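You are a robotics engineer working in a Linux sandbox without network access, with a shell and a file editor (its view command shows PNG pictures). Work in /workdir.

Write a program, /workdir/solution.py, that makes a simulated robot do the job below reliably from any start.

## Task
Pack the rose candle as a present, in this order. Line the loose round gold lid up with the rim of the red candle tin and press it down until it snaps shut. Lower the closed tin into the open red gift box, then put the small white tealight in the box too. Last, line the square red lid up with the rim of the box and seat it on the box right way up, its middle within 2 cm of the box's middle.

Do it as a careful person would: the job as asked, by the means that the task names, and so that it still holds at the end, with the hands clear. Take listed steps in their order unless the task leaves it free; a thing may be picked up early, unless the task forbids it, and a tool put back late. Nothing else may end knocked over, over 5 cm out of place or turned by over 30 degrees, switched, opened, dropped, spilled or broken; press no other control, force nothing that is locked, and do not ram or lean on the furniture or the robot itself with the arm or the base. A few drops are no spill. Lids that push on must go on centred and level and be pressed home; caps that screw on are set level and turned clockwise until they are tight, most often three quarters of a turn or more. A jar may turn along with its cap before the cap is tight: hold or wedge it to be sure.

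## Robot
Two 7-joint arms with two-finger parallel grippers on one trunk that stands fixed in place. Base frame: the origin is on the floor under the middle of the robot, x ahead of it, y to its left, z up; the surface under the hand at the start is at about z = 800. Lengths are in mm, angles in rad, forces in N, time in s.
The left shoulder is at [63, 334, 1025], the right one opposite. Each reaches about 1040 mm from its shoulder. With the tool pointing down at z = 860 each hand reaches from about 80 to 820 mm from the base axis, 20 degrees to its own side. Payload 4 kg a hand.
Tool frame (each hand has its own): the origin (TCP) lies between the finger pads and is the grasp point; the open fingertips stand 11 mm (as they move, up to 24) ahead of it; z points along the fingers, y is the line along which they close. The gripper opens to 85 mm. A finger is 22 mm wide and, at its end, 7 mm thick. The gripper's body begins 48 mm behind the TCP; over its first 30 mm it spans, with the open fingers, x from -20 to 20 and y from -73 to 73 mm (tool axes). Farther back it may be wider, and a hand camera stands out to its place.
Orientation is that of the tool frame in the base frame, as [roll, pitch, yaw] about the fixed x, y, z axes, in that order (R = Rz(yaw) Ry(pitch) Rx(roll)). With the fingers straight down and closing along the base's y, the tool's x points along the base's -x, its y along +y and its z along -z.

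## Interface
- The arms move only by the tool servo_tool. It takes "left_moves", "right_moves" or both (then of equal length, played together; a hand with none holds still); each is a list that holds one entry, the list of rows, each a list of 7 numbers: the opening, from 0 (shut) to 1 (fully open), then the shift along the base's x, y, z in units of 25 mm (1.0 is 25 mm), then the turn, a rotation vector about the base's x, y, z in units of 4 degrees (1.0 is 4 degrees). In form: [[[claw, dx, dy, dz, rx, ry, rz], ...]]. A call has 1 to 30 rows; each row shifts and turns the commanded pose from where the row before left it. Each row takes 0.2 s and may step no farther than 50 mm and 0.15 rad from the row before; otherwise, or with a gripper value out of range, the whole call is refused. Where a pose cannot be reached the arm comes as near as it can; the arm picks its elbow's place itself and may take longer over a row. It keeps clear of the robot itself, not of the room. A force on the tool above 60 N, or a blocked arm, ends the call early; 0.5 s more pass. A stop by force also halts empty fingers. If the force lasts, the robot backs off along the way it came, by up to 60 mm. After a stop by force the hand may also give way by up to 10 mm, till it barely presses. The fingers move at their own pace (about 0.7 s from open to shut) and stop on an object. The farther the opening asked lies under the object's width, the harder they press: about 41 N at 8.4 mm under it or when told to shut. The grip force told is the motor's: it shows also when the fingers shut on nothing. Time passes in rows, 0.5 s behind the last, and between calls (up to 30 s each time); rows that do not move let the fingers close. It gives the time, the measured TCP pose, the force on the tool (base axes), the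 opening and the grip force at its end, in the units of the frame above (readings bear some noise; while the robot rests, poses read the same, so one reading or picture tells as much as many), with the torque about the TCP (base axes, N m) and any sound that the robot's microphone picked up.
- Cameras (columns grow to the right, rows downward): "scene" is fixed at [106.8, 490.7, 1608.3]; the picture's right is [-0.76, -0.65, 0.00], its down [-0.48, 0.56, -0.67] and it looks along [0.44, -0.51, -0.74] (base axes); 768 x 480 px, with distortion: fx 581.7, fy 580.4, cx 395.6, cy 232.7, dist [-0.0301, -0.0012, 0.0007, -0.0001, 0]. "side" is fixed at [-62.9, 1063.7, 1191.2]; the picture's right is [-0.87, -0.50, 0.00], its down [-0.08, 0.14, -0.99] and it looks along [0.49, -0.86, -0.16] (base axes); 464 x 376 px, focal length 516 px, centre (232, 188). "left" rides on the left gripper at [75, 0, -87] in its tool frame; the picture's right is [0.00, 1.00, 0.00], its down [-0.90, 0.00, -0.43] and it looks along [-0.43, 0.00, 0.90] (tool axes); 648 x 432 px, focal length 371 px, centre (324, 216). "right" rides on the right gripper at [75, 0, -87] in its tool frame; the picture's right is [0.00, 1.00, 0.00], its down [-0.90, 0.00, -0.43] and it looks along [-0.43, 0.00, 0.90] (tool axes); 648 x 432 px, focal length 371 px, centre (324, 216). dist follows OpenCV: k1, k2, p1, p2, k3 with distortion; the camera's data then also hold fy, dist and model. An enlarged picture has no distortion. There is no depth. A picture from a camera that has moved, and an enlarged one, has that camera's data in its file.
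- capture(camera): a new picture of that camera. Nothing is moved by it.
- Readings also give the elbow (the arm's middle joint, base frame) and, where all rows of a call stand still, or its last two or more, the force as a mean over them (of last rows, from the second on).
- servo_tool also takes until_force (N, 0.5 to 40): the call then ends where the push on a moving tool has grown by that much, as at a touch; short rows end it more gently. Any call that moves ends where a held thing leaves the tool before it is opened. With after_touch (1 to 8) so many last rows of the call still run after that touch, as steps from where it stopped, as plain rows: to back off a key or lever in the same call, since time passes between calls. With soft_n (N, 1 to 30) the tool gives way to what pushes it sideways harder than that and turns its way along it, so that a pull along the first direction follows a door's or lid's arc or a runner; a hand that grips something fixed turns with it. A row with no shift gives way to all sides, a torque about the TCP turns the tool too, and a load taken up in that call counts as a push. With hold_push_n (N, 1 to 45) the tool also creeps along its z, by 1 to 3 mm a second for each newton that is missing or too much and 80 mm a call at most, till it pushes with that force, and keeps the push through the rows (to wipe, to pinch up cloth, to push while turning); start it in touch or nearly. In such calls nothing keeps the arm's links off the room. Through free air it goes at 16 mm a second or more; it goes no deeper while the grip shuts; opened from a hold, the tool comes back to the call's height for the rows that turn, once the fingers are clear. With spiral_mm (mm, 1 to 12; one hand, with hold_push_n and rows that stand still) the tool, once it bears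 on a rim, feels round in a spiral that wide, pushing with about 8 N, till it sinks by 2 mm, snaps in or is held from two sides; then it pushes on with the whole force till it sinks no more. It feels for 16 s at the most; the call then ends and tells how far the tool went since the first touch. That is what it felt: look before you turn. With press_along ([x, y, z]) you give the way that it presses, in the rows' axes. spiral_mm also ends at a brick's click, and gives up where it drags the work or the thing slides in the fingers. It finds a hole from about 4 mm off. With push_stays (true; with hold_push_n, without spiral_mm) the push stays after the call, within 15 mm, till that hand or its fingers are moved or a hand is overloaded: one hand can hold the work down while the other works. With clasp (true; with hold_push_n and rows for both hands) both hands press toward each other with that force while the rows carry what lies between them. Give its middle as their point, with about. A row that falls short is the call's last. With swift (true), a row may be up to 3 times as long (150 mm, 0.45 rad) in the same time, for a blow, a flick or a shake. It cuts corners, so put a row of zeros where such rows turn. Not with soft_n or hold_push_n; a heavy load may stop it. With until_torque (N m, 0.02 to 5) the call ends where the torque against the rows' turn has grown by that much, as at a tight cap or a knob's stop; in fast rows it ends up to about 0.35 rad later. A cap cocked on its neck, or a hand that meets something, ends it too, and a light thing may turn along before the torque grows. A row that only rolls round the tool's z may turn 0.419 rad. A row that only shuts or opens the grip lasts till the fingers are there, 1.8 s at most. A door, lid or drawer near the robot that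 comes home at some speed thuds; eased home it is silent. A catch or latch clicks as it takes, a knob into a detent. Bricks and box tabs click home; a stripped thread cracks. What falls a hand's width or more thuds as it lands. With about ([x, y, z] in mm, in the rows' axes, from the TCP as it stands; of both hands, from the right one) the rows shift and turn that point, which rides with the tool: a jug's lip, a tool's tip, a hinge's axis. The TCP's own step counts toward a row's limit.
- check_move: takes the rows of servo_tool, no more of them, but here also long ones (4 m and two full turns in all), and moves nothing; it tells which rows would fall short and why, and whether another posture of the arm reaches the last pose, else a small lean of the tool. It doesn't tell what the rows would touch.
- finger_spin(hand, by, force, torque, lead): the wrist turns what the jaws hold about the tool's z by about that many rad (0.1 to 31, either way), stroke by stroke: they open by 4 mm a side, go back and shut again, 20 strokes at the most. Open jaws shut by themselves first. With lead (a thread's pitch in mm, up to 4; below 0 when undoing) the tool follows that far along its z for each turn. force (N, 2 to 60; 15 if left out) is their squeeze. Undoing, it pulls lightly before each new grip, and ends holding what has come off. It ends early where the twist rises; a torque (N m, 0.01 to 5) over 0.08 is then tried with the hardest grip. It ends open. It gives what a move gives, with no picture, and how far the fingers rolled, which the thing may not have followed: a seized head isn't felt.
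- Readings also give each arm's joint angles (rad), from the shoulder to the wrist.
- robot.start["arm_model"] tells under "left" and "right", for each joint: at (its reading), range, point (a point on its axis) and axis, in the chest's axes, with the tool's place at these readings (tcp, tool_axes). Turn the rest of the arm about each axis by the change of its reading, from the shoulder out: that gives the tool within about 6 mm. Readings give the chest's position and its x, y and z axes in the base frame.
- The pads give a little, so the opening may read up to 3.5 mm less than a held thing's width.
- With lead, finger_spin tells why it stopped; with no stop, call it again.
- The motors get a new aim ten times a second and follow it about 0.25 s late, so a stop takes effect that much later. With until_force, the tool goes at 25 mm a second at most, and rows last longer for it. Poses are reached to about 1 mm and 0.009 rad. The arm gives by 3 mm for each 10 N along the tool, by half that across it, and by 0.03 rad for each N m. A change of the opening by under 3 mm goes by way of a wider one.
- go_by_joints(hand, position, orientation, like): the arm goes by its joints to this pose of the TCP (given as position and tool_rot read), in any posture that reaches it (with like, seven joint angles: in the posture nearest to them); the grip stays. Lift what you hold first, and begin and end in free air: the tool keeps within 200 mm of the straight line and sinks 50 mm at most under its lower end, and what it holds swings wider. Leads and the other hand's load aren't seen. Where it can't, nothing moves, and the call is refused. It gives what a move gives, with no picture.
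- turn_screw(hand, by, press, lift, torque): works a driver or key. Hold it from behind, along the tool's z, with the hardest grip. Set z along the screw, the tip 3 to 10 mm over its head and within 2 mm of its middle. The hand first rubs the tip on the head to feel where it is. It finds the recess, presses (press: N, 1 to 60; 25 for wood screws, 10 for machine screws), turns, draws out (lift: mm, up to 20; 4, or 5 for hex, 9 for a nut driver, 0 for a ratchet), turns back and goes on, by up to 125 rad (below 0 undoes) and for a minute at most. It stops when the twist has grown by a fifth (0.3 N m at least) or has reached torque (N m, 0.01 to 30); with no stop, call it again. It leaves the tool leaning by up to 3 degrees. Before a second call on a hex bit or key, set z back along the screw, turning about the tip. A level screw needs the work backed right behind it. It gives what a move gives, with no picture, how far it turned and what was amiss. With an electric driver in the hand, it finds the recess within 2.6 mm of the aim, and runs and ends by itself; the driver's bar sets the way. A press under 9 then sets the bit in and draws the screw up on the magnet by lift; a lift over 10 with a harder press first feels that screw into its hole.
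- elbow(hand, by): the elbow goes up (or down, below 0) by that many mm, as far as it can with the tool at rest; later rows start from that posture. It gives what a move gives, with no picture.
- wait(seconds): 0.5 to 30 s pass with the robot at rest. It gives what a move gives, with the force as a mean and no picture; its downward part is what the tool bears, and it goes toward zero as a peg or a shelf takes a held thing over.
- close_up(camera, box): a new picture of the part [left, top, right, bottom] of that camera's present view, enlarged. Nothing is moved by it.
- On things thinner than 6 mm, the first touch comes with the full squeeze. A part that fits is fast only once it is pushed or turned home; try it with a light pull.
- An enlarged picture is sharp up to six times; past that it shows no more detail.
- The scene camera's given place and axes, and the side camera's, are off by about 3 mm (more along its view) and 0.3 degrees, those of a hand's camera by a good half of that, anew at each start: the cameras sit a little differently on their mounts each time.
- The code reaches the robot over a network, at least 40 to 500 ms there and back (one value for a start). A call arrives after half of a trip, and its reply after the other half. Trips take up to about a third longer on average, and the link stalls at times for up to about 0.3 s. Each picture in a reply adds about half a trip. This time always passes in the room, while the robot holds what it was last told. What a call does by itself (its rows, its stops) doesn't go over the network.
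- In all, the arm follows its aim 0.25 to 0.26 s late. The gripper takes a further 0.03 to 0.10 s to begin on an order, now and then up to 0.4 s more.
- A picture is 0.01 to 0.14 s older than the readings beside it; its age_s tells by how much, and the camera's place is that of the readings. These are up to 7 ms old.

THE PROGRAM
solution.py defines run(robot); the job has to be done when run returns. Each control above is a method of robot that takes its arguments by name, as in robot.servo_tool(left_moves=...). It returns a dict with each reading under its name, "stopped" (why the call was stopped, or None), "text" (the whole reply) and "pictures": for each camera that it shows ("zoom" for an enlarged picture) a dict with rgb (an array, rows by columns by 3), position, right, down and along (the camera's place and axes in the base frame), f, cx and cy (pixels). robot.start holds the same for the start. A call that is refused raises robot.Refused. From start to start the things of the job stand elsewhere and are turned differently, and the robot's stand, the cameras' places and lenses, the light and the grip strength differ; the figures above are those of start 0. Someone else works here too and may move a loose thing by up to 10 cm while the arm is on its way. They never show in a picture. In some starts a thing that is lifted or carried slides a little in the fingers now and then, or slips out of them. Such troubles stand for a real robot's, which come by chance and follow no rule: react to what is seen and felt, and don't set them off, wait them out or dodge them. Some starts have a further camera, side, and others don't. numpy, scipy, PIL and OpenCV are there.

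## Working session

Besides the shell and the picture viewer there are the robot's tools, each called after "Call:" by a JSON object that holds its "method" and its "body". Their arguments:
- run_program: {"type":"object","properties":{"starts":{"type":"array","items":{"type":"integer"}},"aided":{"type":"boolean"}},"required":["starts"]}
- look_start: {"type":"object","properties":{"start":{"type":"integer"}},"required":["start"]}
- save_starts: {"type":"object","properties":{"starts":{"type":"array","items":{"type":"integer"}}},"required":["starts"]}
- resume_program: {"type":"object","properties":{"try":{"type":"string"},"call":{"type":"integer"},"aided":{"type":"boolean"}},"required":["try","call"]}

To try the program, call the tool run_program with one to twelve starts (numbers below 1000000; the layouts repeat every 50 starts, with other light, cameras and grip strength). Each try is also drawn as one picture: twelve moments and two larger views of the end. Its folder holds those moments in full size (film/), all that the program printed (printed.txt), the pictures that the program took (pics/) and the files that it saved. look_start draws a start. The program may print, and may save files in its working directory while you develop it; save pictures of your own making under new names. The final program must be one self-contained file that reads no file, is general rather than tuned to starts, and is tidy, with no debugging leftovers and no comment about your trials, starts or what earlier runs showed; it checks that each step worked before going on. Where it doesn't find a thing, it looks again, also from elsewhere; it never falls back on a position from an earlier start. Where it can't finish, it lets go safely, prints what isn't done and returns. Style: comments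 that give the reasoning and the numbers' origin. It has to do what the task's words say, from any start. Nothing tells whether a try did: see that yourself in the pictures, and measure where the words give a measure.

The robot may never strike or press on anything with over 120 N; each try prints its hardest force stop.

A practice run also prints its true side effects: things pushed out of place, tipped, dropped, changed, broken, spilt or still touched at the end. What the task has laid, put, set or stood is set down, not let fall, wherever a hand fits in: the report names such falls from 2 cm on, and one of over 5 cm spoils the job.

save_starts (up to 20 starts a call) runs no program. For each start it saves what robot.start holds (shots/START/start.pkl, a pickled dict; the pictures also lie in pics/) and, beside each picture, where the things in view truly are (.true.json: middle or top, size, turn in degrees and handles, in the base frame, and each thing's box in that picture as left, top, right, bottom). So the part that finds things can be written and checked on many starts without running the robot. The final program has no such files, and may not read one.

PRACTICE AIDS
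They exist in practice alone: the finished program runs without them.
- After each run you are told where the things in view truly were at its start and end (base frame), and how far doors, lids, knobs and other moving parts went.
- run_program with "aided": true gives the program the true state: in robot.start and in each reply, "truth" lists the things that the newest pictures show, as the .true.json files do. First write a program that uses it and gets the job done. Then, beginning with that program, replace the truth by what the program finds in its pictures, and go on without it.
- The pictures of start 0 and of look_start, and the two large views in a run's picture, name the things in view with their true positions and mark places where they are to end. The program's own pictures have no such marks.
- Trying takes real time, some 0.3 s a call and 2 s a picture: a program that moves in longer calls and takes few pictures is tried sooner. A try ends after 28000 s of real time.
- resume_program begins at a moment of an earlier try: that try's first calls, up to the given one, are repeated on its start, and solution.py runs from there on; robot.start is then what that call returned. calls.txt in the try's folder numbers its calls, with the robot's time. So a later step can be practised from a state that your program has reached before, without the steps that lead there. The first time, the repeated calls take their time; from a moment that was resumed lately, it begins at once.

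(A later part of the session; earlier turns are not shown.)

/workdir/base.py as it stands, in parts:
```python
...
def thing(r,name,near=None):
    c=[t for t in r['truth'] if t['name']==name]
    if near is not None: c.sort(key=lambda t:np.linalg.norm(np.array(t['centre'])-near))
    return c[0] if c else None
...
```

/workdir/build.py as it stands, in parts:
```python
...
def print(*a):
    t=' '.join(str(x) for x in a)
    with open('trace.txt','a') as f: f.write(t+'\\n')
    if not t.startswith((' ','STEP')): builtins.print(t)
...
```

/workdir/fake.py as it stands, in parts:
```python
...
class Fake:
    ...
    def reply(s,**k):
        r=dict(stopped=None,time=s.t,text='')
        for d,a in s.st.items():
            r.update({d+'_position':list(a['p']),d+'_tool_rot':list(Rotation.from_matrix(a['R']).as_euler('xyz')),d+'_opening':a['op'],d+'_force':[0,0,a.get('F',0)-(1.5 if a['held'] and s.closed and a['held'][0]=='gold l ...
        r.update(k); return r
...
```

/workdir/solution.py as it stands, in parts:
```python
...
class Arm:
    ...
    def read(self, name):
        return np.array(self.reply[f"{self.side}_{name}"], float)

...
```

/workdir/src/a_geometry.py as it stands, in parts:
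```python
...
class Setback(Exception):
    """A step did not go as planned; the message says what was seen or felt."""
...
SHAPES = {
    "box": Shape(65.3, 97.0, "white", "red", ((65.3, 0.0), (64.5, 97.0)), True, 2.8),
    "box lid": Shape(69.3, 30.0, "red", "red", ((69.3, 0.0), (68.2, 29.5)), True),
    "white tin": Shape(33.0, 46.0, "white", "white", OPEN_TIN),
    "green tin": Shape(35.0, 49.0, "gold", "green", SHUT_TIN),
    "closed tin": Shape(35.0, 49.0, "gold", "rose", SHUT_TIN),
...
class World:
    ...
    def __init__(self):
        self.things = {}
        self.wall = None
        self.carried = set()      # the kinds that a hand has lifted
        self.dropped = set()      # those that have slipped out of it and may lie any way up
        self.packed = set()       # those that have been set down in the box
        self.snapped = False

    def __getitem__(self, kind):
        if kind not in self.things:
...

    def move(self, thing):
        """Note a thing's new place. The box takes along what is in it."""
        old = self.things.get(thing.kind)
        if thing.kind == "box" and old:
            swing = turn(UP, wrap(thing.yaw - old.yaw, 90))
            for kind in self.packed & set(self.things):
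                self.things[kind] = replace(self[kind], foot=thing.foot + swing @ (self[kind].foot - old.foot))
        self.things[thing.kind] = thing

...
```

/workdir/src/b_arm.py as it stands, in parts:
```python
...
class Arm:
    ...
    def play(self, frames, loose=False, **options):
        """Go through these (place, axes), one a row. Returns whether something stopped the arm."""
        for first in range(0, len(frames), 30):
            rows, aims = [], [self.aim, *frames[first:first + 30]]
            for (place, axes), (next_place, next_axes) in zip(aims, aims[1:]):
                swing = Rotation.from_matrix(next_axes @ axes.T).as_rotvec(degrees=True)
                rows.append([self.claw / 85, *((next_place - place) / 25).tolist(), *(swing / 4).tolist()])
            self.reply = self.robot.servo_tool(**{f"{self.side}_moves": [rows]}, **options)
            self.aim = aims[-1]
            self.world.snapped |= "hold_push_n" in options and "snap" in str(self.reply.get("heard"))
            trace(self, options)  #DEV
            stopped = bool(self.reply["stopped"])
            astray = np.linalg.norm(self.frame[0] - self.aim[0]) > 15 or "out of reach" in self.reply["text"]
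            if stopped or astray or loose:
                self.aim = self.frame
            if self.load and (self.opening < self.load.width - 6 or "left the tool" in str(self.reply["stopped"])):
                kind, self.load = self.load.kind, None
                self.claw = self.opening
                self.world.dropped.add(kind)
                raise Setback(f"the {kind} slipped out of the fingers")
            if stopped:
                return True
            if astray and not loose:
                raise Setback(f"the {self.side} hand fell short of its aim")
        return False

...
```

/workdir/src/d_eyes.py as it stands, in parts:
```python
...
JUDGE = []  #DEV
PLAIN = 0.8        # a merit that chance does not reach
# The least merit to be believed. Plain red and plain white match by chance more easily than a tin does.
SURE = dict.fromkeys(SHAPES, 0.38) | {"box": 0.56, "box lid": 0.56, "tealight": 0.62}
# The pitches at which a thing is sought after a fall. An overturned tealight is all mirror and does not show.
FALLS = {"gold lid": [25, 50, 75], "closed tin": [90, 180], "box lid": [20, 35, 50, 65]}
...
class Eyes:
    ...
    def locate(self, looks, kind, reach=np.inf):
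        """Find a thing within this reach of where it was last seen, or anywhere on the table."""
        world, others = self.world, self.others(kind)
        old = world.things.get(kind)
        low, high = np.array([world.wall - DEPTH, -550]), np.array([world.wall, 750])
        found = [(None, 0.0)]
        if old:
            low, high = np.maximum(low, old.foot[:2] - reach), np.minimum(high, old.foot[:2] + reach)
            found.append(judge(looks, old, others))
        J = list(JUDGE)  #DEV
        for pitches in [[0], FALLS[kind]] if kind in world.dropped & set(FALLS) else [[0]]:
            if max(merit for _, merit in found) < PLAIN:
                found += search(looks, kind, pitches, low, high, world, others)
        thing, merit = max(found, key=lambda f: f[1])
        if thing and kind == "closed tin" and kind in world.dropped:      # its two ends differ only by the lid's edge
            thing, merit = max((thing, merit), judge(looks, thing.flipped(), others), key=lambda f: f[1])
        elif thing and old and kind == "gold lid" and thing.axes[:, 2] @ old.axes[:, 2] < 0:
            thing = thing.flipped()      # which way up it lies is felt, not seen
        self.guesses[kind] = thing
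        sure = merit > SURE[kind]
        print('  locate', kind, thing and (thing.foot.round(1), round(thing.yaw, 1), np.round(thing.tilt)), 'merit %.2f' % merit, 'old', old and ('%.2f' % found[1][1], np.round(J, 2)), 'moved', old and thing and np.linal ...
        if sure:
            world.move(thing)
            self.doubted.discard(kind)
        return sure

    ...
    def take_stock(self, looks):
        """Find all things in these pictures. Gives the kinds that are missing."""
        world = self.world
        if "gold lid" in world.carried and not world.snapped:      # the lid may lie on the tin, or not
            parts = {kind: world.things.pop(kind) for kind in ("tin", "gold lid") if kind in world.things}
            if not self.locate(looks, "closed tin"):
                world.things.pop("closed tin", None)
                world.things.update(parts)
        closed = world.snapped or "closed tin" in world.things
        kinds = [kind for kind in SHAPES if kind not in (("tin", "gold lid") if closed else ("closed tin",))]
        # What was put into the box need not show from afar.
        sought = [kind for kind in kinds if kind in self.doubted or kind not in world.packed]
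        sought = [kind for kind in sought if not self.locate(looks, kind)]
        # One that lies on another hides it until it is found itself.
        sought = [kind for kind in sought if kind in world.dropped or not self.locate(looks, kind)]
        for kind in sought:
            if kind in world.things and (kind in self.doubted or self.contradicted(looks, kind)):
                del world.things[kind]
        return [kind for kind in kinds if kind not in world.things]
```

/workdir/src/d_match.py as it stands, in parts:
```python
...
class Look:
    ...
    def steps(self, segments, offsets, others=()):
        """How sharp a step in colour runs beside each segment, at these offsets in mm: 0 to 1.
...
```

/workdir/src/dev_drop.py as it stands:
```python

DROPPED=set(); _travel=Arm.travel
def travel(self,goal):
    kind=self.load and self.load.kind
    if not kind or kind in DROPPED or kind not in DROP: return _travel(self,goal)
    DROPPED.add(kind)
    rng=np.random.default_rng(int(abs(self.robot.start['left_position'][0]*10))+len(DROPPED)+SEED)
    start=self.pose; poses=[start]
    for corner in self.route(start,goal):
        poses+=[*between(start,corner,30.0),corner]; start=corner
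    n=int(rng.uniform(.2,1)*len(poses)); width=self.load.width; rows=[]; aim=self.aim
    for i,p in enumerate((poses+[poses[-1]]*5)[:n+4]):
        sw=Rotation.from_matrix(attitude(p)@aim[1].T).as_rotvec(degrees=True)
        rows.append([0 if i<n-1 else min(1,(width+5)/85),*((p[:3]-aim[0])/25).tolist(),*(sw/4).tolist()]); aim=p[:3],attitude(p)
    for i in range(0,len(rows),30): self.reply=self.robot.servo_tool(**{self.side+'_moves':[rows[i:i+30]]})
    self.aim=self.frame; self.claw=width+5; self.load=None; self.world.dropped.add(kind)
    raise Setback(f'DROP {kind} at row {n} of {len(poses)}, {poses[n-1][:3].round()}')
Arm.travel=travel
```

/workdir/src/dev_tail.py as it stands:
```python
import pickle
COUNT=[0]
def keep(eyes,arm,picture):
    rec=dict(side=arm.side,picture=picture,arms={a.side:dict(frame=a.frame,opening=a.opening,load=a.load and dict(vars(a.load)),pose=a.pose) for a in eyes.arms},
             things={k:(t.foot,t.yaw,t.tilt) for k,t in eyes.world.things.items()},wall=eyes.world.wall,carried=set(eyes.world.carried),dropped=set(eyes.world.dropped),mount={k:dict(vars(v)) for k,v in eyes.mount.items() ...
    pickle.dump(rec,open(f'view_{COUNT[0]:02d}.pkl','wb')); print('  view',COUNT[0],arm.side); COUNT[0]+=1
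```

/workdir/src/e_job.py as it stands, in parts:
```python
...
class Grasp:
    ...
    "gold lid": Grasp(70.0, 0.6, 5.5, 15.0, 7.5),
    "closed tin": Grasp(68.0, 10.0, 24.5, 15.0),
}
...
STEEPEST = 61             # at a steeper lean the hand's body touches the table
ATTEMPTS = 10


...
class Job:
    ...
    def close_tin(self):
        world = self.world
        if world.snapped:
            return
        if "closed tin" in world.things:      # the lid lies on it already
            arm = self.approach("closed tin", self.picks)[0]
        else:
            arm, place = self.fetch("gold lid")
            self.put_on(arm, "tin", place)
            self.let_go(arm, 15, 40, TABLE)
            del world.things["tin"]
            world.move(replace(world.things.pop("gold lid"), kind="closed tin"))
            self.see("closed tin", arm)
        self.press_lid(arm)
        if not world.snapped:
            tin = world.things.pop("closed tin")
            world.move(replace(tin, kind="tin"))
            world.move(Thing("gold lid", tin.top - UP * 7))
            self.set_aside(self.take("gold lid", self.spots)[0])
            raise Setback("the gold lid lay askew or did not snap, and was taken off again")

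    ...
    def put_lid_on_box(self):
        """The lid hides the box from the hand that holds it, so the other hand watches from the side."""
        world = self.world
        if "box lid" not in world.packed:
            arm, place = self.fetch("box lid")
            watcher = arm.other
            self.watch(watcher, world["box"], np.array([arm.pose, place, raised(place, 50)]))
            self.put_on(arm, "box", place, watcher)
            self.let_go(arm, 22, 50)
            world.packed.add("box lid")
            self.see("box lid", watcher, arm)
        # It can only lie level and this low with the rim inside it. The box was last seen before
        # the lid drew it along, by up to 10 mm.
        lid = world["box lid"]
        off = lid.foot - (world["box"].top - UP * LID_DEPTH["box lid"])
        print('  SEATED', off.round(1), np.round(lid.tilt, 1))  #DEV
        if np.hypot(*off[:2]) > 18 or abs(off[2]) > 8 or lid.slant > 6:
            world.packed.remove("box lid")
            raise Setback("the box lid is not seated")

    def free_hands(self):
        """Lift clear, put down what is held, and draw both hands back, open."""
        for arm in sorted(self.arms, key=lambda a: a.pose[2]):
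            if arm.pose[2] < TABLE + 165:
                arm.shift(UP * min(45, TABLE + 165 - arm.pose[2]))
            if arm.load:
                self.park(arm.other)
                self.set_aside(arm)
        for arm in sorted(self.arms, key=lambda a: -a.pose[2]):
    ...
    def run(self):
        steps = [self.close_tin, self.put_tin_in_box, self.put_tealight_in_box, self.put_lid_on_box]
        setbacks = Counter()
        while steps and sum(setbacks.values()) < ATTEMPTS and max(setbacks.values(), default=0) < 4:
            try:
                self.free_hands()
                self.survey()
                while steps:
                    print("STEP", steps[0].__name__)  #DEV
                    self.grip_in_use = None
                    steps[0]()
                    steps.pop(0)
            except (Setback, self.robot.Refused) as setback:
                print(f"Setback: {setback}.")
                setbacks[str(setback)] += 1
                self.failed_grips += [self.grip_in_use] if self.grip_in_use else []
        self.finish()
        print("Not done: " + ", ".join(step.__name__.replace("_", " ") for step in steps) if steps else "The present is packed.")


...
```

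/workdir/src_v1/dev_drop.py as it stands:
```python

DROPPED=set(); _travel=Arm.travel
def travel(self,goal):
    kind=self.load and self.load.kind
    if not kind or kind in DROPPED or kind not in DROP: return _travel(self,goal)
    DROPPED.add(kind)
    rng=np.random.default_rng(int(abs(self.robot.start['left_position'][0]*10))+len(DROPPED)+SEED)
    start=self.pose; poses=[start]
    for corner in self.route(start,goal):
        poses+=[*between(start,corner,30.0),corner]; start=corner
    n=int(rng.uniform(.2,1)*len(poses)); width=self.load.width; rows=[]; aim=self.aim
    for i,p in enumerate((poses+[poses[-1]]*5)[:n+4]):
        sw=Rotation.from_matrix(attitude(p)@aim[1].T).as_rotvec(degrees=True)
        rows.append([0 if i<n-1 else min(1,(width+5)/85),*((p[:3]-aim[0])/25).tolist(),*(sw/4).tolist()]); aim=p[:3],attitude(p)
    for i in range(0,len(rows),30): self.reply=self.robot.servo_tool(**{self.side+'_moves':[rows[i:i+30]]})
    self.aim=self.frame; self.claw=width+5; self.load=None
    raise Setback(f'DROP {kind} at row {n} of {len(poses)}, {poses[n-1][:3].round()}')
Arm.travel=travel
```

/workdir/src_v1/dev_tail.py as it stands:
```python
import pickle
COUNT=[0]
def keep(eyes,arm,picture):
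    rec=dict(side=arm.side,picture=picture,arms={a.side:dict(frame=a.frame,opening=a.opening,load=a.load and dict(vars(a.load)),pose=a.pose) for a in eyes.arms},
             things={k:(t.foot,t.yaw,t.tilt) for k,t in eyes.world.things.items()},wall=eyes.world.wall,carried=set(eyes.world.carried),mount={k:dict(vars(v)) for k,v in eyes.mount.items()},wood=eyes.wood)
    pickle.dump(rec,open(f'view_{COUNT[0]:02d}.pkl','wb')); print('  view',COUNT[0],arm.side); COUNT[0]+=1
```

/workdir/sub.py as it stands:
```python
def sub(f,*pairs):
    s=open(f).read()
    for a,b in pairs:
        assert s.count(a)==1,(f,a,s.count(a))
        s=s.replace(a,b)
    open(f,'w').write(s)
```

```bash
cd /workdir; export OMP_NUM_THREADS=1; python3 - <<'E'
from sub import sub
sub('src/b_arm.py',
('''            self.world.snapped |= "hold_push_n" in options and "snap" in str(self.reply.get("heard"))
''','''            self.world.hear(str(self.reply.get("heard")))
'''))
sub('src/a_geometry.py',
('''        self.snapped = False

''','''        self.snapped = False      # whether the gold lid is fast on the tin
        self.seated = False       # whether the box lid has been seen to sit on the box

'''),
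('''    def move(self, thing):
''','''    def hear(self, sound):
        """The gold lid snaps as it goes home, which may be as soon as it is set on, and pops if it comes off."""
        self.snapped = "snap" in sound or (self.snapped and "pop" not in sound)

    def move(self, thing):
'''))
sub('src/d_eyes.py',
('''        if "gold lid" in world.carried and not world.snapped:      # the lid may lie on the tin, or not
            parts = {kind: world.things.pop(kind) for kind in ("tin", "gold lid") if kind in world.things}
            if not self.locate(looks, "closed tin"):
                world.things.pop("closed tin", None)
                world.things.update(parts)
        closed = world.snapped or "closed tin" in world.things
''','''        parts = {kind: world.things.pop(kind) for kind in ("tin", "gold lid") if kind in world.things}
        # Once lifted, the gold lid may lie on the tin even if it has not snapped.
        closed = world.snapped or ("gold lid" in world.carried and self.locate(looks, "closed tin"))
        if not closed:
            world.things.pop("closed tin", None)
            world.things.update(parts)
'''),
('''        sure = merit > SURE[kind]
''','''        stayed = thing and old and np.linalg.norm(thing.foot - old.foot) < 4
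        sure = merit > (FAIR if stayed else CHANCE.get(kind, FAIR))
'''),
('''PLAIN = 0.8        # a merit that chance does not reach
# The least merit to be believed. Plain red and plain white match by chance more easily than a tin does.
SURE = dict.fromkeys(SHAPES, 0.38) | {"box": 0.56, "box lid": 0.56, "tealight": 0.62}
''','''PLAIN = 0.8        # a merit that ends the search
FAIR = 0.38        # the least merit to be believed
# In a new place these need more, as plain red and plain white match by chance more easily than a tin does.
CHANCE = {"box": 0.56, "box lid": 0.56, "tealight": 0.62}
'''))
sub('src/e_job.py',
('''    "closed tin": Grasp(68.0, 10.0, 24.5, 15.0),''','''    "closed tin": Grasp(68.0, 13.5, 24.5, 15.0, 4.0),      # the tips stay clear of the lid's edge, lest they prise it off'''),
('''        if world.snapped:
            return
        if "closed tin" in world.things:''','''        if "closed tin" in world.things:'''),
('''            raise Setback("the box lid is not seated")
''','''            raise Setback("the box lid is not seated")
        world.seated = True

    def undone(self):
        """The steps that are still to do, in their order."""
        world = self.world
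        done = {self.close_tin: world.snapped, self.put_tin_in_box: "closed tin" in world.packed,
                self.put_tealight_in_box: "tealight" in world.packed, self.put_lid_on_box: world.seated}
        return [step for step in done if not done[step]]
'''),
('''        steps = [self.close_tin, self.put_tin_in_box, self.put_tealight_in_box, self.put_lid_on_box]
        setbacks = Counter()
        while steps and sum(setbacks.values()) < ATTEMPTS and max(setbacks.values(), default=0) < 4:''',
'''        """Do the steps. After a setback, put down what is held, look over the table anew and go on from there."""
        setbacks = Counter()
        while self.undone() and sum(setbacks.values()) < SETBACKS and max(setbacks.values(), default=0) < REPEATS:'''),
('''                while steps:
                    print("STEP", steps[0].__name__)  #DEV
                    self.grip_in_use = None
                    steps[0]()
                    steps.pop(0)
''','''                while self.undone():
                    print("STEP", self.undone()[0].__name__)  #DEV
                    self.grip_in_use = None
                    self.undone()[0]()
'''),
('''        print("Not done: " + ", ".join(step.__name__.replace("_", " ") for step in steps) if steps else "The present is packed.")''',
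'''        undone = ", ".join(step.__name__.replace("_", " ") for step in self.undone())
        print(f"Not done: {undone}." if undone else "The present is packed.")'''),
('''ATTEMPTS = 10
''','''SETBACKS, REPEATS = 10, 4     # the job is given up after so many setbacks in all, or of one sort
'''))
E
python3 build.py; timeout 550 python3 fake.py "range(0,8)"; FALL="('closed tin',180)" timeout 300 python3 fake.py "range(0,4)" v
```

```text
0 40 193 ['Setback: the closed tin slipped out of the fingers.', 'The present is packed.'] 2 []
1 28 191 ['Setback: the closed tin slipped out of the fingers.', 'The present is packed.'] 2 []
2 36 197 ['Setback: the closed tin slipped out of the fingers.', 'The present is packed.'] 2 []
3 36 195 ['Setback: the closed tin slipped out of the fingers.', 'The present is packed.'] 2 []
```

```bash
cd /workdir; python3 build.py final; wc solution.py; awk 'length>120{print FILENAME":"FNR": "length": "$0}' solution.py; python3 -m pyflakes solution.py 2>&1 | head; grep -n "DEV\|JUDGE\|keep(\|trace\|print(" solution.py; python3 - <<'E'
import ast,re,collections
src=open('solution.py').read(); t=ast.parse(src)
names=collections.Counter(re.findall(r'[A-Za-z_]\w*',src))
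for n in ast.walk(t):
    if isinstance(n,(ast.FunctionDef,ast.ClassDef)) and names[n.name]<2: print('unused',n.name)
    if isinstance(n,ast.FunctionDef):
        used=collections.Counter(x.id for x in ast.walk(n) if isinstance(x,ast.Name) and isinstance(x.ctx,ast.Load))
        for a in n.args.args:
            if a.arg!='self' and not used[a.arg]: print('unused arg',n.name,a.arg)
        for x in ast.walk(n):
            if isinstance(x,ast.Name) and isinstance(x.ctx,ast.Store) and not used[x.id] and x.id!='_': print('unused var',n.name,x.id)
for n in t.body:
    if isinstance(n,ast.Assign):
        for x in ast.walk(n.targets[0]):
            if isinstance(x,ast.Name) and names[x.id]<2: print('unused const',x.id)
E
```

```text
 1627 10763 83231 solution.py
solution.py:681: 144:         for name, other in ("rose", "red"), ("red", "rose"), ("gold", "yellow"), ("yellow", "gold"):      # in deep shade and in glare they meet
solution.py:793: 125:         top = thing.top + np.array([*itertools.product((-58, -42, -24, 24, 42, 58), (-56, -28, 28, 56), [0])]) @ thing.axes.T
solution.py:1074: 122:     "closed tin": Grasp(68.0, 13.5, 24.5, 15.0, 4.0),      # the tips stay clear of the lid's edge, lest they prise it off
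python3.13: No module named pyflakes
1601:                print(f"Setback: {setback}.")
1618:                print(f"Setback: {setback}.")
1623:        print(f"Not done: {undone}." if undone else "The present is packed.")
unused __getitem__
unused onto
unused arg least_seen kind
```

```bash
cd /workdir && ls && wc -l src/* solution.py && cat build.py
```

```text
base.py
build.py
cam.py
colplot.py
colstat.py
colstat2.py
colstat3.py
fake.py
looks.py
mont.py
pdata.py
pics
runs
rv.py
shots
solution.py
src
src_aided
src_v1
start0
stats.py
sub.py
t_close.py
t_cls.py
t_dbg.py
t_fall.py
t_finger.py
t_fit.py
t_plan.py
t_post.py
t_r2.py
t_r3.py
t_rank.py
t_rings.py
t_rings2.py
t_route.py
t_sep.py
t_sep2.py
t_show.py
t_survey.py
t_w.py
tr.py
truth.py
   318 src/a_geometry.py
   261 src/b_arm.py
    68 src/c_view.py
   244 src/d_eyes.py
   176 src/d_match.py
    63 src/d_truth.py
    18 src/dev_drop.py
     6 src/dev_tail.py
   586 src/e_job.py
  1627 solution.py
  3367 total
"""build.py [final]: joins src/ into solution.py"""
import sys,re
final='final' in sys.argv
TRACE='''
import builtins
SHORT=[]
def print(*a):
    t=' '.join(str(x) for x in a)
    with open('trace.txt','a') as f: f.write(t+'\\n')
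    if not t.startswith((' ','STEP')): builtins.print(t)
def trace(arm, options):
    r=arm.reply; s=arm.side
    extra={k:v for k,v in r.items() if k not in('stopped','text','time','truth','pictures') and not k.startswith(('left_','right_','chest','left joints','right joints','stopped'))}
    print('    %s t%.0f %s err%s F%s op%.1f q %s %s %s %s'%(s[0],r['time'],arm.pose.round(1),(arm.frame[0]-arm.aim[0]).round(1),r[s+'_force'],arm.opening,np.round(r[s+'_joint angles'],1),options or '',(r['stopped'] or '').replace('the force on the tool changed by as much as was asked; the commanded pose now lies on the row\\'s line, as far along as the tool got','TOUCH'),extra or ''))
'''
out=''
for f in ['a_geometry','b_arm','c_view','d_match','d_eyes','e_job']:
    for line in open(f'src/{f}.py'):
        if line.startswith('from ') and '#DEV' in line: continue
        if final and '#DEV' in line: continue
        out+=line
if not final: out+='\nnp.set_printoptions(suppress=True,linewidth=200)\n'+TRACE+open('src/dev_tail.py').read()
if 'drop' in sys.argv: out+=open('src/dev_drop.py').read()+'SEED=%s; DROP=%r\n'%(sys.argv[2],sys.argv[3:] or ['gold lid','closed tin','tealight','box lid'])
open('solution.py','w').write(out)
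```

```bash
cd /workdir && cat src/a_geometry.py src/b_arm.py
```

```text
import itertools
from collections import Counter
from contextlib import suppress
from dataclasses import dataclass, replace
from functools import cached_property, lru_cache

import cv2
import numpy as np
from scipy.sparse.csgraph import dijkstra
from scipy.spatial.transform import Rotation

UP = np.array([0.0, 0.0, 1.0])
TABLE = 800.0             # the height of the sideboard
DEPTH = 420.0             # from its front edge to the wall


class Setback(Exception):
    """A step did not go as planned; the message says what was seen or felt."""


class NoRoom(Setback):
    """No pose of the arms fits."""


# ---------------------------------------------------------------- the things

@dataclass(frozen=True)
class Shape:
    half: float           # radius, or half the side
    height: float
    top: str = ""         # the colours of its top and of its side
    side: str = ""
    rings: tuple = ()     # the edges that run round it in a picture, from the foot up: (half, height)
    square: bool = False
    wall: float = 0.0     # thickness of the wall where the hand goes inside


# Measured sizes of the things, from the easiest to see to the hardest.
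OPEN_TIN = (33.0, 1.2), (33.0, 34.0), (31.5, 45.8)        # label, gold band, inner edge of the rim
SHUT_TIN = (33.0, 1.2), (35.0, 37.8), (34.5, 48.4)        # label, lid
SHAPES = {
    "box": Shape(65.3, 97.0, "white", "red", ((65.3, 0.0), (64.5, 97.0)), True, 2.8),
    "box lid": Shape(69.3, 30.0, "red", "red", ((69.3, 0.0), (68.2, 29.5)), True),
    "white tin": Shape(33.0, 46.0, "white", "white", OPEN_TIN),
    "green tin": Shape(35.0, 49.0, "gold", "green", SHUT_TIN),
    "closed tin": Shape(35.0, 49.0, "gold", "rose", SHUT_TIN),
    "tin": Shape(33.0, 46.0, "rose", "rose", OPEN_TIN),
    "gold lid": Shape(35.0, 11.0, "gold", "", ((35.0, 0.0), (34.45, 10.45))),
    "tealight": Shape(19.0, 17.0, "white", "", ((19.0, 0.0), (18.9, 16.0))),     # its cup mirrors the table
}
BOX_FLOOR = 3.0
LID_DEPTH = {"gold lid": 6.5, "box lid": 26.5}       # how far each sinks over its rim when it is on
BOW = Shape(35.0, 52.0)   # the bow on the box lid, as a post from the lid's foot
RIBBON = 9.0              # half the width of the ribbon, which runs along the lid's y
ASLANT = 15.0             # beyond this slant a thing has fallen over; up to it, the pads set it straight


@dataclass(frozen=True)
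class Thing:
    kind: str
    foot: np.ndarray      # the middle of its underside
    yaw: float = 0.0      # of its sides, in degrees
    tilt: tuple = (0.0, 0.0)      # a turn about the base's x and y that follows the yaw, in degrees

    @staticmethod
    def of(kind, foot, axes):
        up = axes[:, 2]
        tilt = np.degrees(np.arccos(np.clip(up[2], -1, 1))) * ahead(azimuth(up) + 90)
        return Thing(kind, foot, azimuth(axes[:, 0] @ turn(tilt, 1)), tuple(tilt[:2]))

    @staticmethod
    def lying(kind, heading, pitch, spin=0.0):
        """One that is tipped back from this heading, and rests with its middle over the origin."""
        thing = Thing(kind, np.zeros(3), heading + spin, tuple(pitch * ahead(heading - 90)[:2]))
        return thing.shifted(-np.array([*thing.middle[:2], thing.lowest]))

    @property
    def shape(self):
        return SHAPES[self.kind]

    @cached_property
    def axes(self):
        return turn([*self.tilt, 0], 1) @ turn(UP, self.yaw)

    @property
    def top(self):
        return self.foot + self.axes[:, 2] * self.shape.height

    @property
    def middle(self):
        return (self.foot + self.top) / 2

    @property
    def lowest(self):
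        return self.rims()[:, 2].min()

    @property
    def slant(self):
        return np.hypot(*self.tilt)

    @property
    def tipped(self):
        """Whether it stands on neither end."""
        return ASLANT < self.slant < 180 - ASLANT

    @property
    def bearing(self):
        """The heading that a grip has to go by: that of its sides, or of its slant."""
        return self.yaw if self.shape.square else azimuth(self.axes[:, 2]) * self.tipped

    def pitch(self, heading):
        """How far it is tipped back from this heading."""
        return np.degrees(np.arctan2(-self.axes[:, 2] @ ahead(heading), self.axes[2, 2]))

    def shifted(self, by):
        return replace(self, foot=self.foot + by)

    def settled(self, floor=None):
        """As it comes to rest on its foot, its side or its top; on this height, if that is known."""
        tipping = np.degrees(np.arctan2(2 * self.shape.half, self.shape.height))
        slant = 0 if self.slant < tipping else 90 if self.slant < 180 - tipping else 180
        thing = replace(self, tilt=tuple(unit(np.array(self.tilt)) * slant))
        return thing.shifted(UP * (floor - thing.lowest)) if floor else thing

    def flipped(self):
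        """In the same place, end over end."""
        return Thing.of(self.kind, self.top, self.axes * (1, -1, -1))

    def rims(self):
        return np.vstack([self.outline(height, n=24) for height in (0, self.shape.height)])

    def outline(self, height, half=None, n=32):
        """n points round it at this height over its foot."""
        angle = np.arange(n) * 2 * np.pi / n
        ring = np.c_[np.cos(angle), np.sin(angle), np.zeros(n)]
        if self.shape.square:
            ring /= np.abs(ring).max(1, keepdims=True)
        return self.foot + (UP * height + (half or self.shape.half) * ring) @ self.axes.T

    def distance(self, points, hollow=True):
        """Signed distance of points from its body, which may be taken as filled."""
        local = (points - self.foot) @ self.axes
        gaps = []
        for shape in (self.shape, BOW) if self.kind == "box lid" else (self.shape,):
            side = side_distance(shape, local)
            if shape.wall:
                side = np.where(hollow, abs(side + shape.wall / 2) - shape.wall / 2, side)
            gaps.append(corner_distance(side, abs(local[..., 2] - shape.height / 2) - shape.height / 2))
        return np.min(gaps, 0)

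    def covers(self, point, margin=0.0):
        """Whether a point lies within its outline, as seen from above."""
        return side_distance(self.shape, (point - self.foot) @ self.axes) < margin


def side_distance(shape, local):
    if shape.square:
        return corner_distance(abs(local[..., 0]) - shape.half, abs(local[..., 1]) - shape.half)
    return np.hypot(local[..., 0], local[..., 1]) - shape.half


def corner_distance(a, b):
    """Signed distance from a solid corner, given those from its two faces."""
    return np.hypot(np.maximum(a, 0), np.maximum(b, 0)) + np.minimum(np.maximum(a, b), 0)


def turn(axis, degrees):
    return Rotation.from_rotvec(np.radians(degrees) * np.asarray(axis, float)).as_matrix()


def turn_onto(a, b):
    """The least turn that takes one unit vector to another nearby."""
    return turn(unit(np.cross(a, b)), np.degrees(np.arccos(min(a @ b, 1))))


def unit(v):
    return v / np.maximum(np.linalg.norm(v, axis=-1, keepdims=True), 1e-9)


def wrap(degrees, period=360.0):
    return (degrees + period / 2) % period - period / 2


def ahead(heading):
    return np.array([np.cos(np.radians(heading)), np.sin(np.radians(heading)), 0.0])


def azimuth(v):
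    return np.degrees(np.arctan2(v[..., 1], v[..., 0]))


# ------------------------------------------------------------------ the hand
# A pose is [x, y, z, heading, lean]. At heading 0 the fingers close along y and the camera is on the
# robot's side; a lean tips the fingers forward about the closing line, which takes the wrist back
# from the wall and the shelf. The heading is not wrapped, as the wrist cannot turn on for ever.

def attitude(pose):
    pose = np.asarray(pose, float)
    angles = np.stack([np.full(pose.shape[:-1], 180.0), -pose[..., 4], pose[..., 3]], -1)
    return Rotation.from_euler("xyz", angles, degrees=True).as_matrix() * [-1, -1, 1]


def raised(pose, by):
    return pose + np.array([0, 0, by, 0, 0])


def fingertip(opening):
    """How far the tips stand ahead of the TCP: they swing on links 57.5 mm long, 11 mm when open."""
    return np.sqrt(57.5 ** 2 - (opening / 2 - 5.7) ** 2) - 33.0


def hand_parts(opening):
    """The hand as convex parts, each a list of cross-sections (z, x from, x to, y from, y to)."""
    a, t = opening / 2, fingertip(opening)
    parts = [
        [(-48, -20, 20, -30, 30), (-78, -22, 22, -38, 38)],       # palm
        [(-80, -38, 38, -38, 38), (-260, -46, 46, -46, 46)],      # body and wrist
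        [(-80, -55, -34, -25, 25), (-118, -55, -34, -25, 25)],    # plug
        [(-78, 60, 98, -45, 45), (-160, 30, 80, -45, 45)],        # camera
    ]
    for s in (-1, 1):
        parts += [
            [(t, -11, 11, s * a, s * (a + 7)), (t - 6, -11, 11, s * a, s * (a + 13)),
             (t - 38, -11, 11, s * a, s * (a + 14))],                                     # pad
            [(t - 38, -13.5, 13.5, s * a, s * (a + 20)), (t - 51, -13.5, 13.5, s * a, s * (a + 32)),
             (-86, -13.5, 13.5, s * 30, s * 70)],                                         # outer links
            [(t - 42, -19.5, 19.5, s * (a + 2), s * (a + 16)), (-78, -19.5, 19.5, s * 8, s * 24)],  # inner link
        ]
    return parts


@lru_cache(maxsize=None)
def hand_points(opening):
    """Points on the hand's skin in the tool frame: 7 mm apart on the fingers, 20 mm farther back."""
    points = []
    for part in hand_parts(opening):
        spacing = 7.0 if part[0][0] > -45 else 20.0
        for near, far in zip(part, part[1:]):
            for z, x0, x1, y0, y1 in np.linspace(near, far, int((near[0] - far[0]) / spacing) + 2):
                xs, ys = (np.linspace(p, q, int(abs(q - p) / (1.7 * spacing)) + 2) for p, q in ((x0, x1), (y0, y1)))
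                points += [(x, y, z) for x in xs for y in ys if x in (x0, x1) or y in (y0, y1)]
    return np.unique(np.round(points, 1), axis=0)


# ------------------------------------------------------------------- the arm
# Lengths and limits are those of robot.start["arm_model"].

UPPER_ARM, FOREARM, WRIST = 420.8, 314.4, 309.5
SIGN = {"left": 1, "right": -1}


def posture(side, poses):
    """Elbow and wrist with the elbow up, the wrist's roll, and the room left to the arm's limits.

    The roll is counted from where the last joint reads 180 degrees; that joint ends 5 degrees short
    of it on both sides. The room is in mm, with a degree counted as 2 mm.
    """
    shoulder = np.array([60.0, 330.0 * SIGN[side], 1025.0])
    axes = attitude(poses)
    wrist = poses[:, :3] - WRIST * axes[:, :, 2]
    span = np.linalg.norm(wrist - shoulder, axis=1, keepdims=True)
    line = (wrist - shoulder) / span
    along = (UPPER_ARM ** 2 - FOREARM ** 2 + span ** 2) / (2 * span)
    aside = np.sqrt(np.maximum(UPPER_ARM ** 2 - along ** 2, 0))
    elbow = shoulder + along * line + aside * unit(UP - line * line[:, 2:])
    forearm = unit(wrist - elbow)
    bend = np.degrees(np.arccos(np.clip((forearm * axes[:, :, 2]).sum(1), -1, 1)))
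    hinge = np.cross(forearm, axes[:, :, 2])
    roll = np.degrees(np.arctan2(-(hinge * axes[:, :, 0]).sum(1), (hinge * axes[:, :, 1]).sum(1)))
    rough = poses[:, 3] - azimuth(line)
    swivel = wrap(roll - rough)       # how far the forearm is turned from where it bends the wrist down
    roll = SIGN[side] * (rough + swivel)
    room = np.min([UPPER_ARM + FOREARM - 10 - span[:, 0], span[:, 0] - 260, 2 * (110 - abs(swivel)),
                   2 * (114 - bend), 2 * (bend - 20), 2 * (roll - 7), 2 * (353 - roll)], 0)
    return elbow, wrist, roll, room


# ------------------------------------------------------------------ the room

class World:
    """What has been seen: the things on the table, and the wall behind it."""

    def __init__(self):
        self.things = {}
        self.wall = None
        self.carried = set()      # the kinds that a hand has lifted
        self.dropped = set()      # those that have slipped out of it and may lie any way up
        self.packed = set()       # those that have been set down in the box
        self.snapped = False      # whether the gold lid is fast on the tin
        self.seated = False       # whether the box lid has been seen to sit on the box

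    def __getitem__(self, kind):
        if kind not in self.things:
            raise Setback(f"the {kind} has not been found")
        return self.things[kind]

    def hear(self, sound):
        """The gold lid snaps as it goes home, which may be as soon as it is set on, and pops if it comes off."""
        self.snapped = "snap" in sound or (self.snapped and "pop" not in sound)

    def move(self, thing):
        """Note a thing's new place. The box takes along what is in it."""
        old = self.things.get(thing.kind)
        if thing.kind == "box" and old:
            swing = turn(UP, wrap(thing.yaw - old.yaw, 90))
            for kind in self.packed & set(self.things):
                self.things[kind] = replace(self[kind], foot=thing.foot + swing @ (self[kind].foot - old.foot))
        self.things[thing.kind] = thing

    def furniture_distance(self, points):
        """Distance from the wall and from the shelf on it.

        The shelf is 240 mm deep with its underside 535 mm over the table. Its brackets reach 165 mm
        out and down; they are taken to be everywhere along it.
        """
        out, under = self.wall - points[..., 0], TABLE + 535 - points[..., 2]
        brackets = corner_distance((out + under - 168) / np.sqrt(2), -under)
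        return np.min([out, corner_distance(out - 240, under), brackets], 0)
from a_geometry import *  #DEV


# ------------------------------------------------------------ moving one arm

@dataclass(frozen=True)
class Load:
    """A thing as it sits in the hand."""
    kind: str
    foot: np.ndarray      # in the tool frame
    lean: float           # the hand's lean at which it is level
    twist: float          # the hand's heading less the thing's yaw
    width: float          # the opening at which it is held
    up: np.ndarray = None     # its axis in the tool frame, once that has been seen

    @property
    def axes(self):
        """Its axes in the tool frame."""
        axes = attitude([0, 0, 0, self.twist, self.lean]).T
        return axes if self.up is None else turn_onto(axes[:, 2], self.up) @ axes

    def points(self):
        return Thing.of(self.kind, self.foot, self.axes).rims()

    def sagged(self):
        """As low as its edge comes if it slides by 5 mm and tips by 10 degrees."""
        return replace(self, foot=self.foot - self.axes[:, 2] * (5 + 0.18 * SHAPES[self.kind].half))

    def pose_at(self, foot, heading, pitch=0.0):
        """The hand's pose that has it at this pitch with its foot at this place."""
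        facing = heading, wrap(self.lean + pitch)
        return np.array([*(foot - attitude([0, 0, 0, *facing]) @ self.foot), *facing])


def between(a, b, step):
    """Poses from a to b, at most step mm and 7 degrees apart (a row may turn 8.6)."""
    n = int(max(np.linalg.norm(b[:3] - a[:3]) / step, np.linalg.norm(b[3:] - a[3:]) / 7)) + 1
    return np.linspace(a, b, n + 1)[1:]


class Arm:
    def __init__(self, robot, side, world):
        self.robot, self.side, self.world = robot, side, world
        self.reply = robot.start
        self.aim = self.frame          # rows count from the commanded pose, so that is kept here
        self.claw = 85.0
        self.load = None
        self.other = None

    # ---- readings

    def read(self, name):
        return np.array(self.reply[f"{self.side}_{name}"], float)

    @property
    def frame(self):
        return self.read("position"), Rotation.from_euler("xyz", self.read("tool_rot")).as_matrix()

    @property
    def opening(self):
        return float(self.read("opening"))

    @property
    def pose(self):
        """The present pose; the last joint's reading tells which turn the heading is in."""
        place, axes = self.frame
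        heading = azimuth(axes[:, 1]) - 90
        pose = np.array([*place, heading, np.degrees(np.arctan2(axes[:, 2] @ ahead(heading), -axes[2, 2]))])
        roll = 180 - np.degrees(self.read("joint angles")[6])
        pose[3] += 360 * SIGN[self.side] * round((roll - posture(self.side, pose[None])[2][0]) / 360)
        return pose

    @property
    def held(self):
        """The load as a thing in the room."""
        place, axes = self.frame
        return Thing.of(self.load.kind, place + axes @ self.load.foot, axes @ self.load.axes)

    # ---- motion

    def play(self, frames, loose=False, **options):
        """Go through these (place, axes), one a row. Returns whether something stopped the arm."""
        for first in range(0, len(frames), 30):
            rows, aims = [], [self.aim, *frames[first:first + 30]]
            for (place, axes), (next_place, next_axes) in zip(aims, aims[1:]):
                swing = Rotation.from_matrix(next_axes @ axes.T).as_rotvec(degrees=True)
                rows.append([self.claw / 85, *((next_place - place) / 25).tolist(), *(swing / 4).tolist()])
            self.reply = self.robot.servo_tool(**{f"{self.side}_moves": [rows]}, **options)
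            self.aim = aims[-1]
            self.world.hear(str(self.reply.get("heard")))
            trace(self, options)  #DEV
            stopped = bool(self.reply["stopped"])
            astray = np.linalg.norm(self.frame[0] - self.aim[0]) > 15 or "out of reach" in self.reply["text"]
            if stopped or astray or loose:
                self.aim = self.frame
            if self.load and (self.opening < self.load.width - 6 or "left the tool" in str(self.reply["stopped"])):
                kind, self.load = self.load.kind, None
                self.claw = self.opening
                self.world.dropped.add(kind)
                raise Setback(f"the {kind} slipped out of the fingers")
            if stopped:
                return True
            if astray and not loose:
                raise Setback(f"the {self.side} hand fell short of its aim")
        return False

    def shift(self, by, step=10.0, **options):
        place, axes = self.aim
        n = int(np.linalg.norm(by) / step) + 1
        return self.play([(place + np.asarray(by) * k / n, axes) for k in range(1, n + 1)], **options)

    def touch(self, depth, force=3.0):
        """Sink till the hand or its load meets something. Returns whether it did."""
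        return self.shift(-UP * depth, step=4.0, until_force=force)

    def sink_to(self, height, force=3.0):
        """Go straight down to this height of the TCP in true stages. Returns whether it met something."""
        for stage in np.linspace(self.aim[0][2], height, int((self.aim[0][2] - height) / 45) + 2)[1:]:
            self.trim()
            if self.touch(self.aim[0][2] - stage, force):
                return True
        return False

    def aim_over(self, pose):
        """Make the last few millimetres sideways, to be straight over this pose."""
        self.play([(np.array([*pose[:2], self.aim[0][2]]), attitude(pose))] * 2)

    def grip(self, opening):
        self.claw = float(np.clip(opening, 0, 85))
        self.play([self.aim] * 5)      # the fingers need up to 0.7 s, and may begin 0.4 s late

    def trim(self):
        """Take out the millimetre or so by which the arm stays off its aim."""
        (place, axes), (now, now_axes) = self.aim, self.frame
        if np.linalg.norm(place - now) > 0.7 or abs(axes - now_axes).max() > 0.006:
            self.play([(2 * place - now, axes @ now_axes.T @ axes)] * 2)
            self.aim = place, axes

    def press(self, force):
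        """Press straight down with this force, then lift off."""
        self.play([self.aim] * 3, loose=True, hold_push_n=force, press_along=[0, 0, -1])
        # The arm gives 0.6 mm a newton, so the commanded pose now lies that far under the hand.
        give = self.read("force")[2] * 0.6
        self.play([(self.aim[0] + UP * (give + 25) * k / 4, self.aim[1]) for k in range(1, 5)], loose=True)

    def travel(self, goal):
        """Go to a pose by the lowest way that is clear."""
        start = self.pose
        poses = [start]
        for corner in self.route(start, goal):
            poses += [*between(start, corner, 30.0 if self.load else 40.0), corner]
            start = corner
        if self.play([(pose[:3], attitude(pose)) for pose in poses]):
            raise Setback(f"the {self.side} arm was stopped on its way: {self.reply['stopped']}")

    def unwind(self):
        """Turn the first and third joints back together, where the upper arm stands upright.

        There they turn about the same line and can wind up against each other unnoticed, and later
        the first runs into its end.
        """
        joints = self.read("joint angles")
        if abs(joints[2]) > 0.8:
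            with suppress(self.robot.Refused):
                self.reply = self.robot.go_by_joints(
                    hand=self.side, position=self.read("position").tolist(), orientation=self.read("tool_rot").tolist(),
                    like=(joints - joints[2] * np.array([1, 0, 1, 0, 0, 0, 0])).tolist())
            self.aim = self.frame
            print('  UNWOUND', self.side, joints, self.read("joint angles"), self.reply["stopped"])  #DEV

    # ---- planning

    def gaps(self, poses, opening, skip=(), load=None, beside=None):
        """For each pose the gaps to the things, to the furniture (or the other arm, at the poses
        given as beside), to the arm's limits and to the table."""
        skin = hand_points(round(opening))
        if load:
            skin = np.vstack([skin, load.points()])
        points = poses[:, None, :3] + skin @ attitude(poses).transpose(0, 2, 1)
        table = (points[..., 2] - TABLE - 12 * (skin[:, 2] < -45)).min(1)      # only the fingers are known closely
        things = np.full(len(poses), 100.0)
        for kind, thing in self.world.things.items():
            near = np.linalg.norm(poses[:, :3] - thing.top, axis=1) < 270
            if kind not in skip and near.any():
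                # Only a hand that is over the box may reach into it; else its thin wall could pass between the points.
                hollow = thing.covers(poses[near, None, :3])
                things[near] = np.minimum(things[near], thing.distance(points[near], hollow).min(1))
        _, wrist, _, limits = posture(self.side, poses)
        links = self.links(poses)
        # The wrist joint is 55 mm in radius, the forearm 45; hand and camera stay within 95 of their axis.
        solid = [self.world.furniture_distance(points).min(1),
                 self.world.furniture_distance(wrist) - 55,
                 self.world.furniture_distance(links[:, :8]).min(1) - 45]
        if beside is not None:
            theirs = self.other.links(beside).reshape(-1, 3)
            solid.append(np.linalg.norm(links[:, :, None] - theirs, axis=3).min((1, 2)) - 2 * 95)
        return np.stack([things, np.min(solid, 0), limits, table], 1)

    def links(self, poses):
        """For each pose, 8 points from elbow to wrist and 6 from there to the TCP."""
        elbow, wrist, _, _ = posture(self.side, poses)
        return np.stack([*np.linspace(elbow, wrist, 8), *np.linspace(wrist, poses[:, :3], 6)], 1)

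    def risk(self, poses, opening, lifts=(0,), **kwargs):
        """How tight each pose is, also raised by each of the lifts: infinite where it does not fit."""
        risk = np.full(len(poses), np.inf)
        within = posture(self.side, poses)[3] > 0
        if within.any():
            gaps = np.min([self.gaps(raised(poses[within], lift), opening, **kwargs) for lift in lifts], 0)
            spare = gaps - (-1.5, 4.0, 0.0, -3.0)
            risk[within] = np.where(spare.min(1) > 0, np.exp(-abs(spare) / (4.0, 10.0, 12.0, 1.0)).sum(1), np.inf)
        return risk

    def route(self, start, goal):
        """Corners of the shortest clear way between two poses, out of a net of poses around the straight one."""
        load = self.load and self.load.sagged()
        state = dict(opening=self.opening, load=load, beside=self.other.pose[None])
        ends = np.array([start, goal])
        at_ends = self.gaps(ends, **state) - 1.5
        hang = load.points()[:, 2].max() if load else 24.0

        def lack(poses):
            """By how much each pose lacks the room asked for, which is less close to an end that has less."""
            away = np.linalg.norm(poses[:, None] - ends, axis=2)
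            wanted = np.minimum((14, 14, 4, 14), (at_ends + 0.07 * away[..., None]).min(1))
            # Things may have been moved since they were seen, so long ways lead above the tallest.
            height = np.minimum(TABLE + SHAPES["box"].height + 10 + hang, (ends[:, 2] - 20 + 0.6 * away).min(1))
            # A load is kept over the table.
            edge = min(self.world.wall - DEPTH + 50, ends[:, 0].min()) if self.load else 0
            return np.max([(wanted - self.gaps(poses, **state)).max(1), (height - poses[:, 2]) / 8,
                           (edge - poses[:, 0]) / 8], 0).clip(0)

        if lack(between(start, goal, 15.0)).max() == 0:
            return [goal]
        nodes = []
        for share, turned, back, rise in itertools.product(
                (0, 0.25, 0.5, 0.75, 1), (0, None, 1), (0, 50, 110, 190, 290), (0, 30, 60, 85, 110, 150)):
            place = (start + share * (goal - start))[:3]
            facing = (start + (share if turned is None else turned) * (goal - start))[3:]
            nodes.append([place[0] - back, place[1], max(place[2], ends[:, 2].min() + rise), *facing])
            if not self.load and nodes[-1][2] > TABLE + 130:
                nodes.append([*nodes[-1][:4], 0.0])       # an empty hand may turn upright
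        nodes = np.unique(np.round(nodes), axis=0)
        nodes = np.vstack([ends, nodes[lack(nodes) < 5]])
        length = np.linalg.norm(nodes[:, None] - nodes, axis=2) + 30
        fine = np.full(length.shape, np.nan)
        for tries in range(400):
            # A leg is checked only once it is part of the best way; the more have failed, the less
            # are long ones trusted.
            cost = length + np.where(np.isnan(fine), tries * (length / 130) ** 2, fine)
            before = dijkstra(cost, indices=1, return_predecessors=True)[1]
            way = [0]
            while way[-1] != 1:
                way.append(before[way[-1]])
            legs = list(zip(way, way[1:]))
            if all(fine[leg] < 1e6 for leg in legs):
                return list(nodes[way[1:]])
            for a, b in (leg for leg in legs if np.isnan(fine[leg])):
                worst = lack(between(nodes[a], nodes[b], 15.0)).max()
                fine[a, b] = fine[b, a] = 20 * worst + 3 * worst ** 2 if worst < 8 else 1e6
        raise Setback(f"no clear way was found for the {self.side} hand")
```

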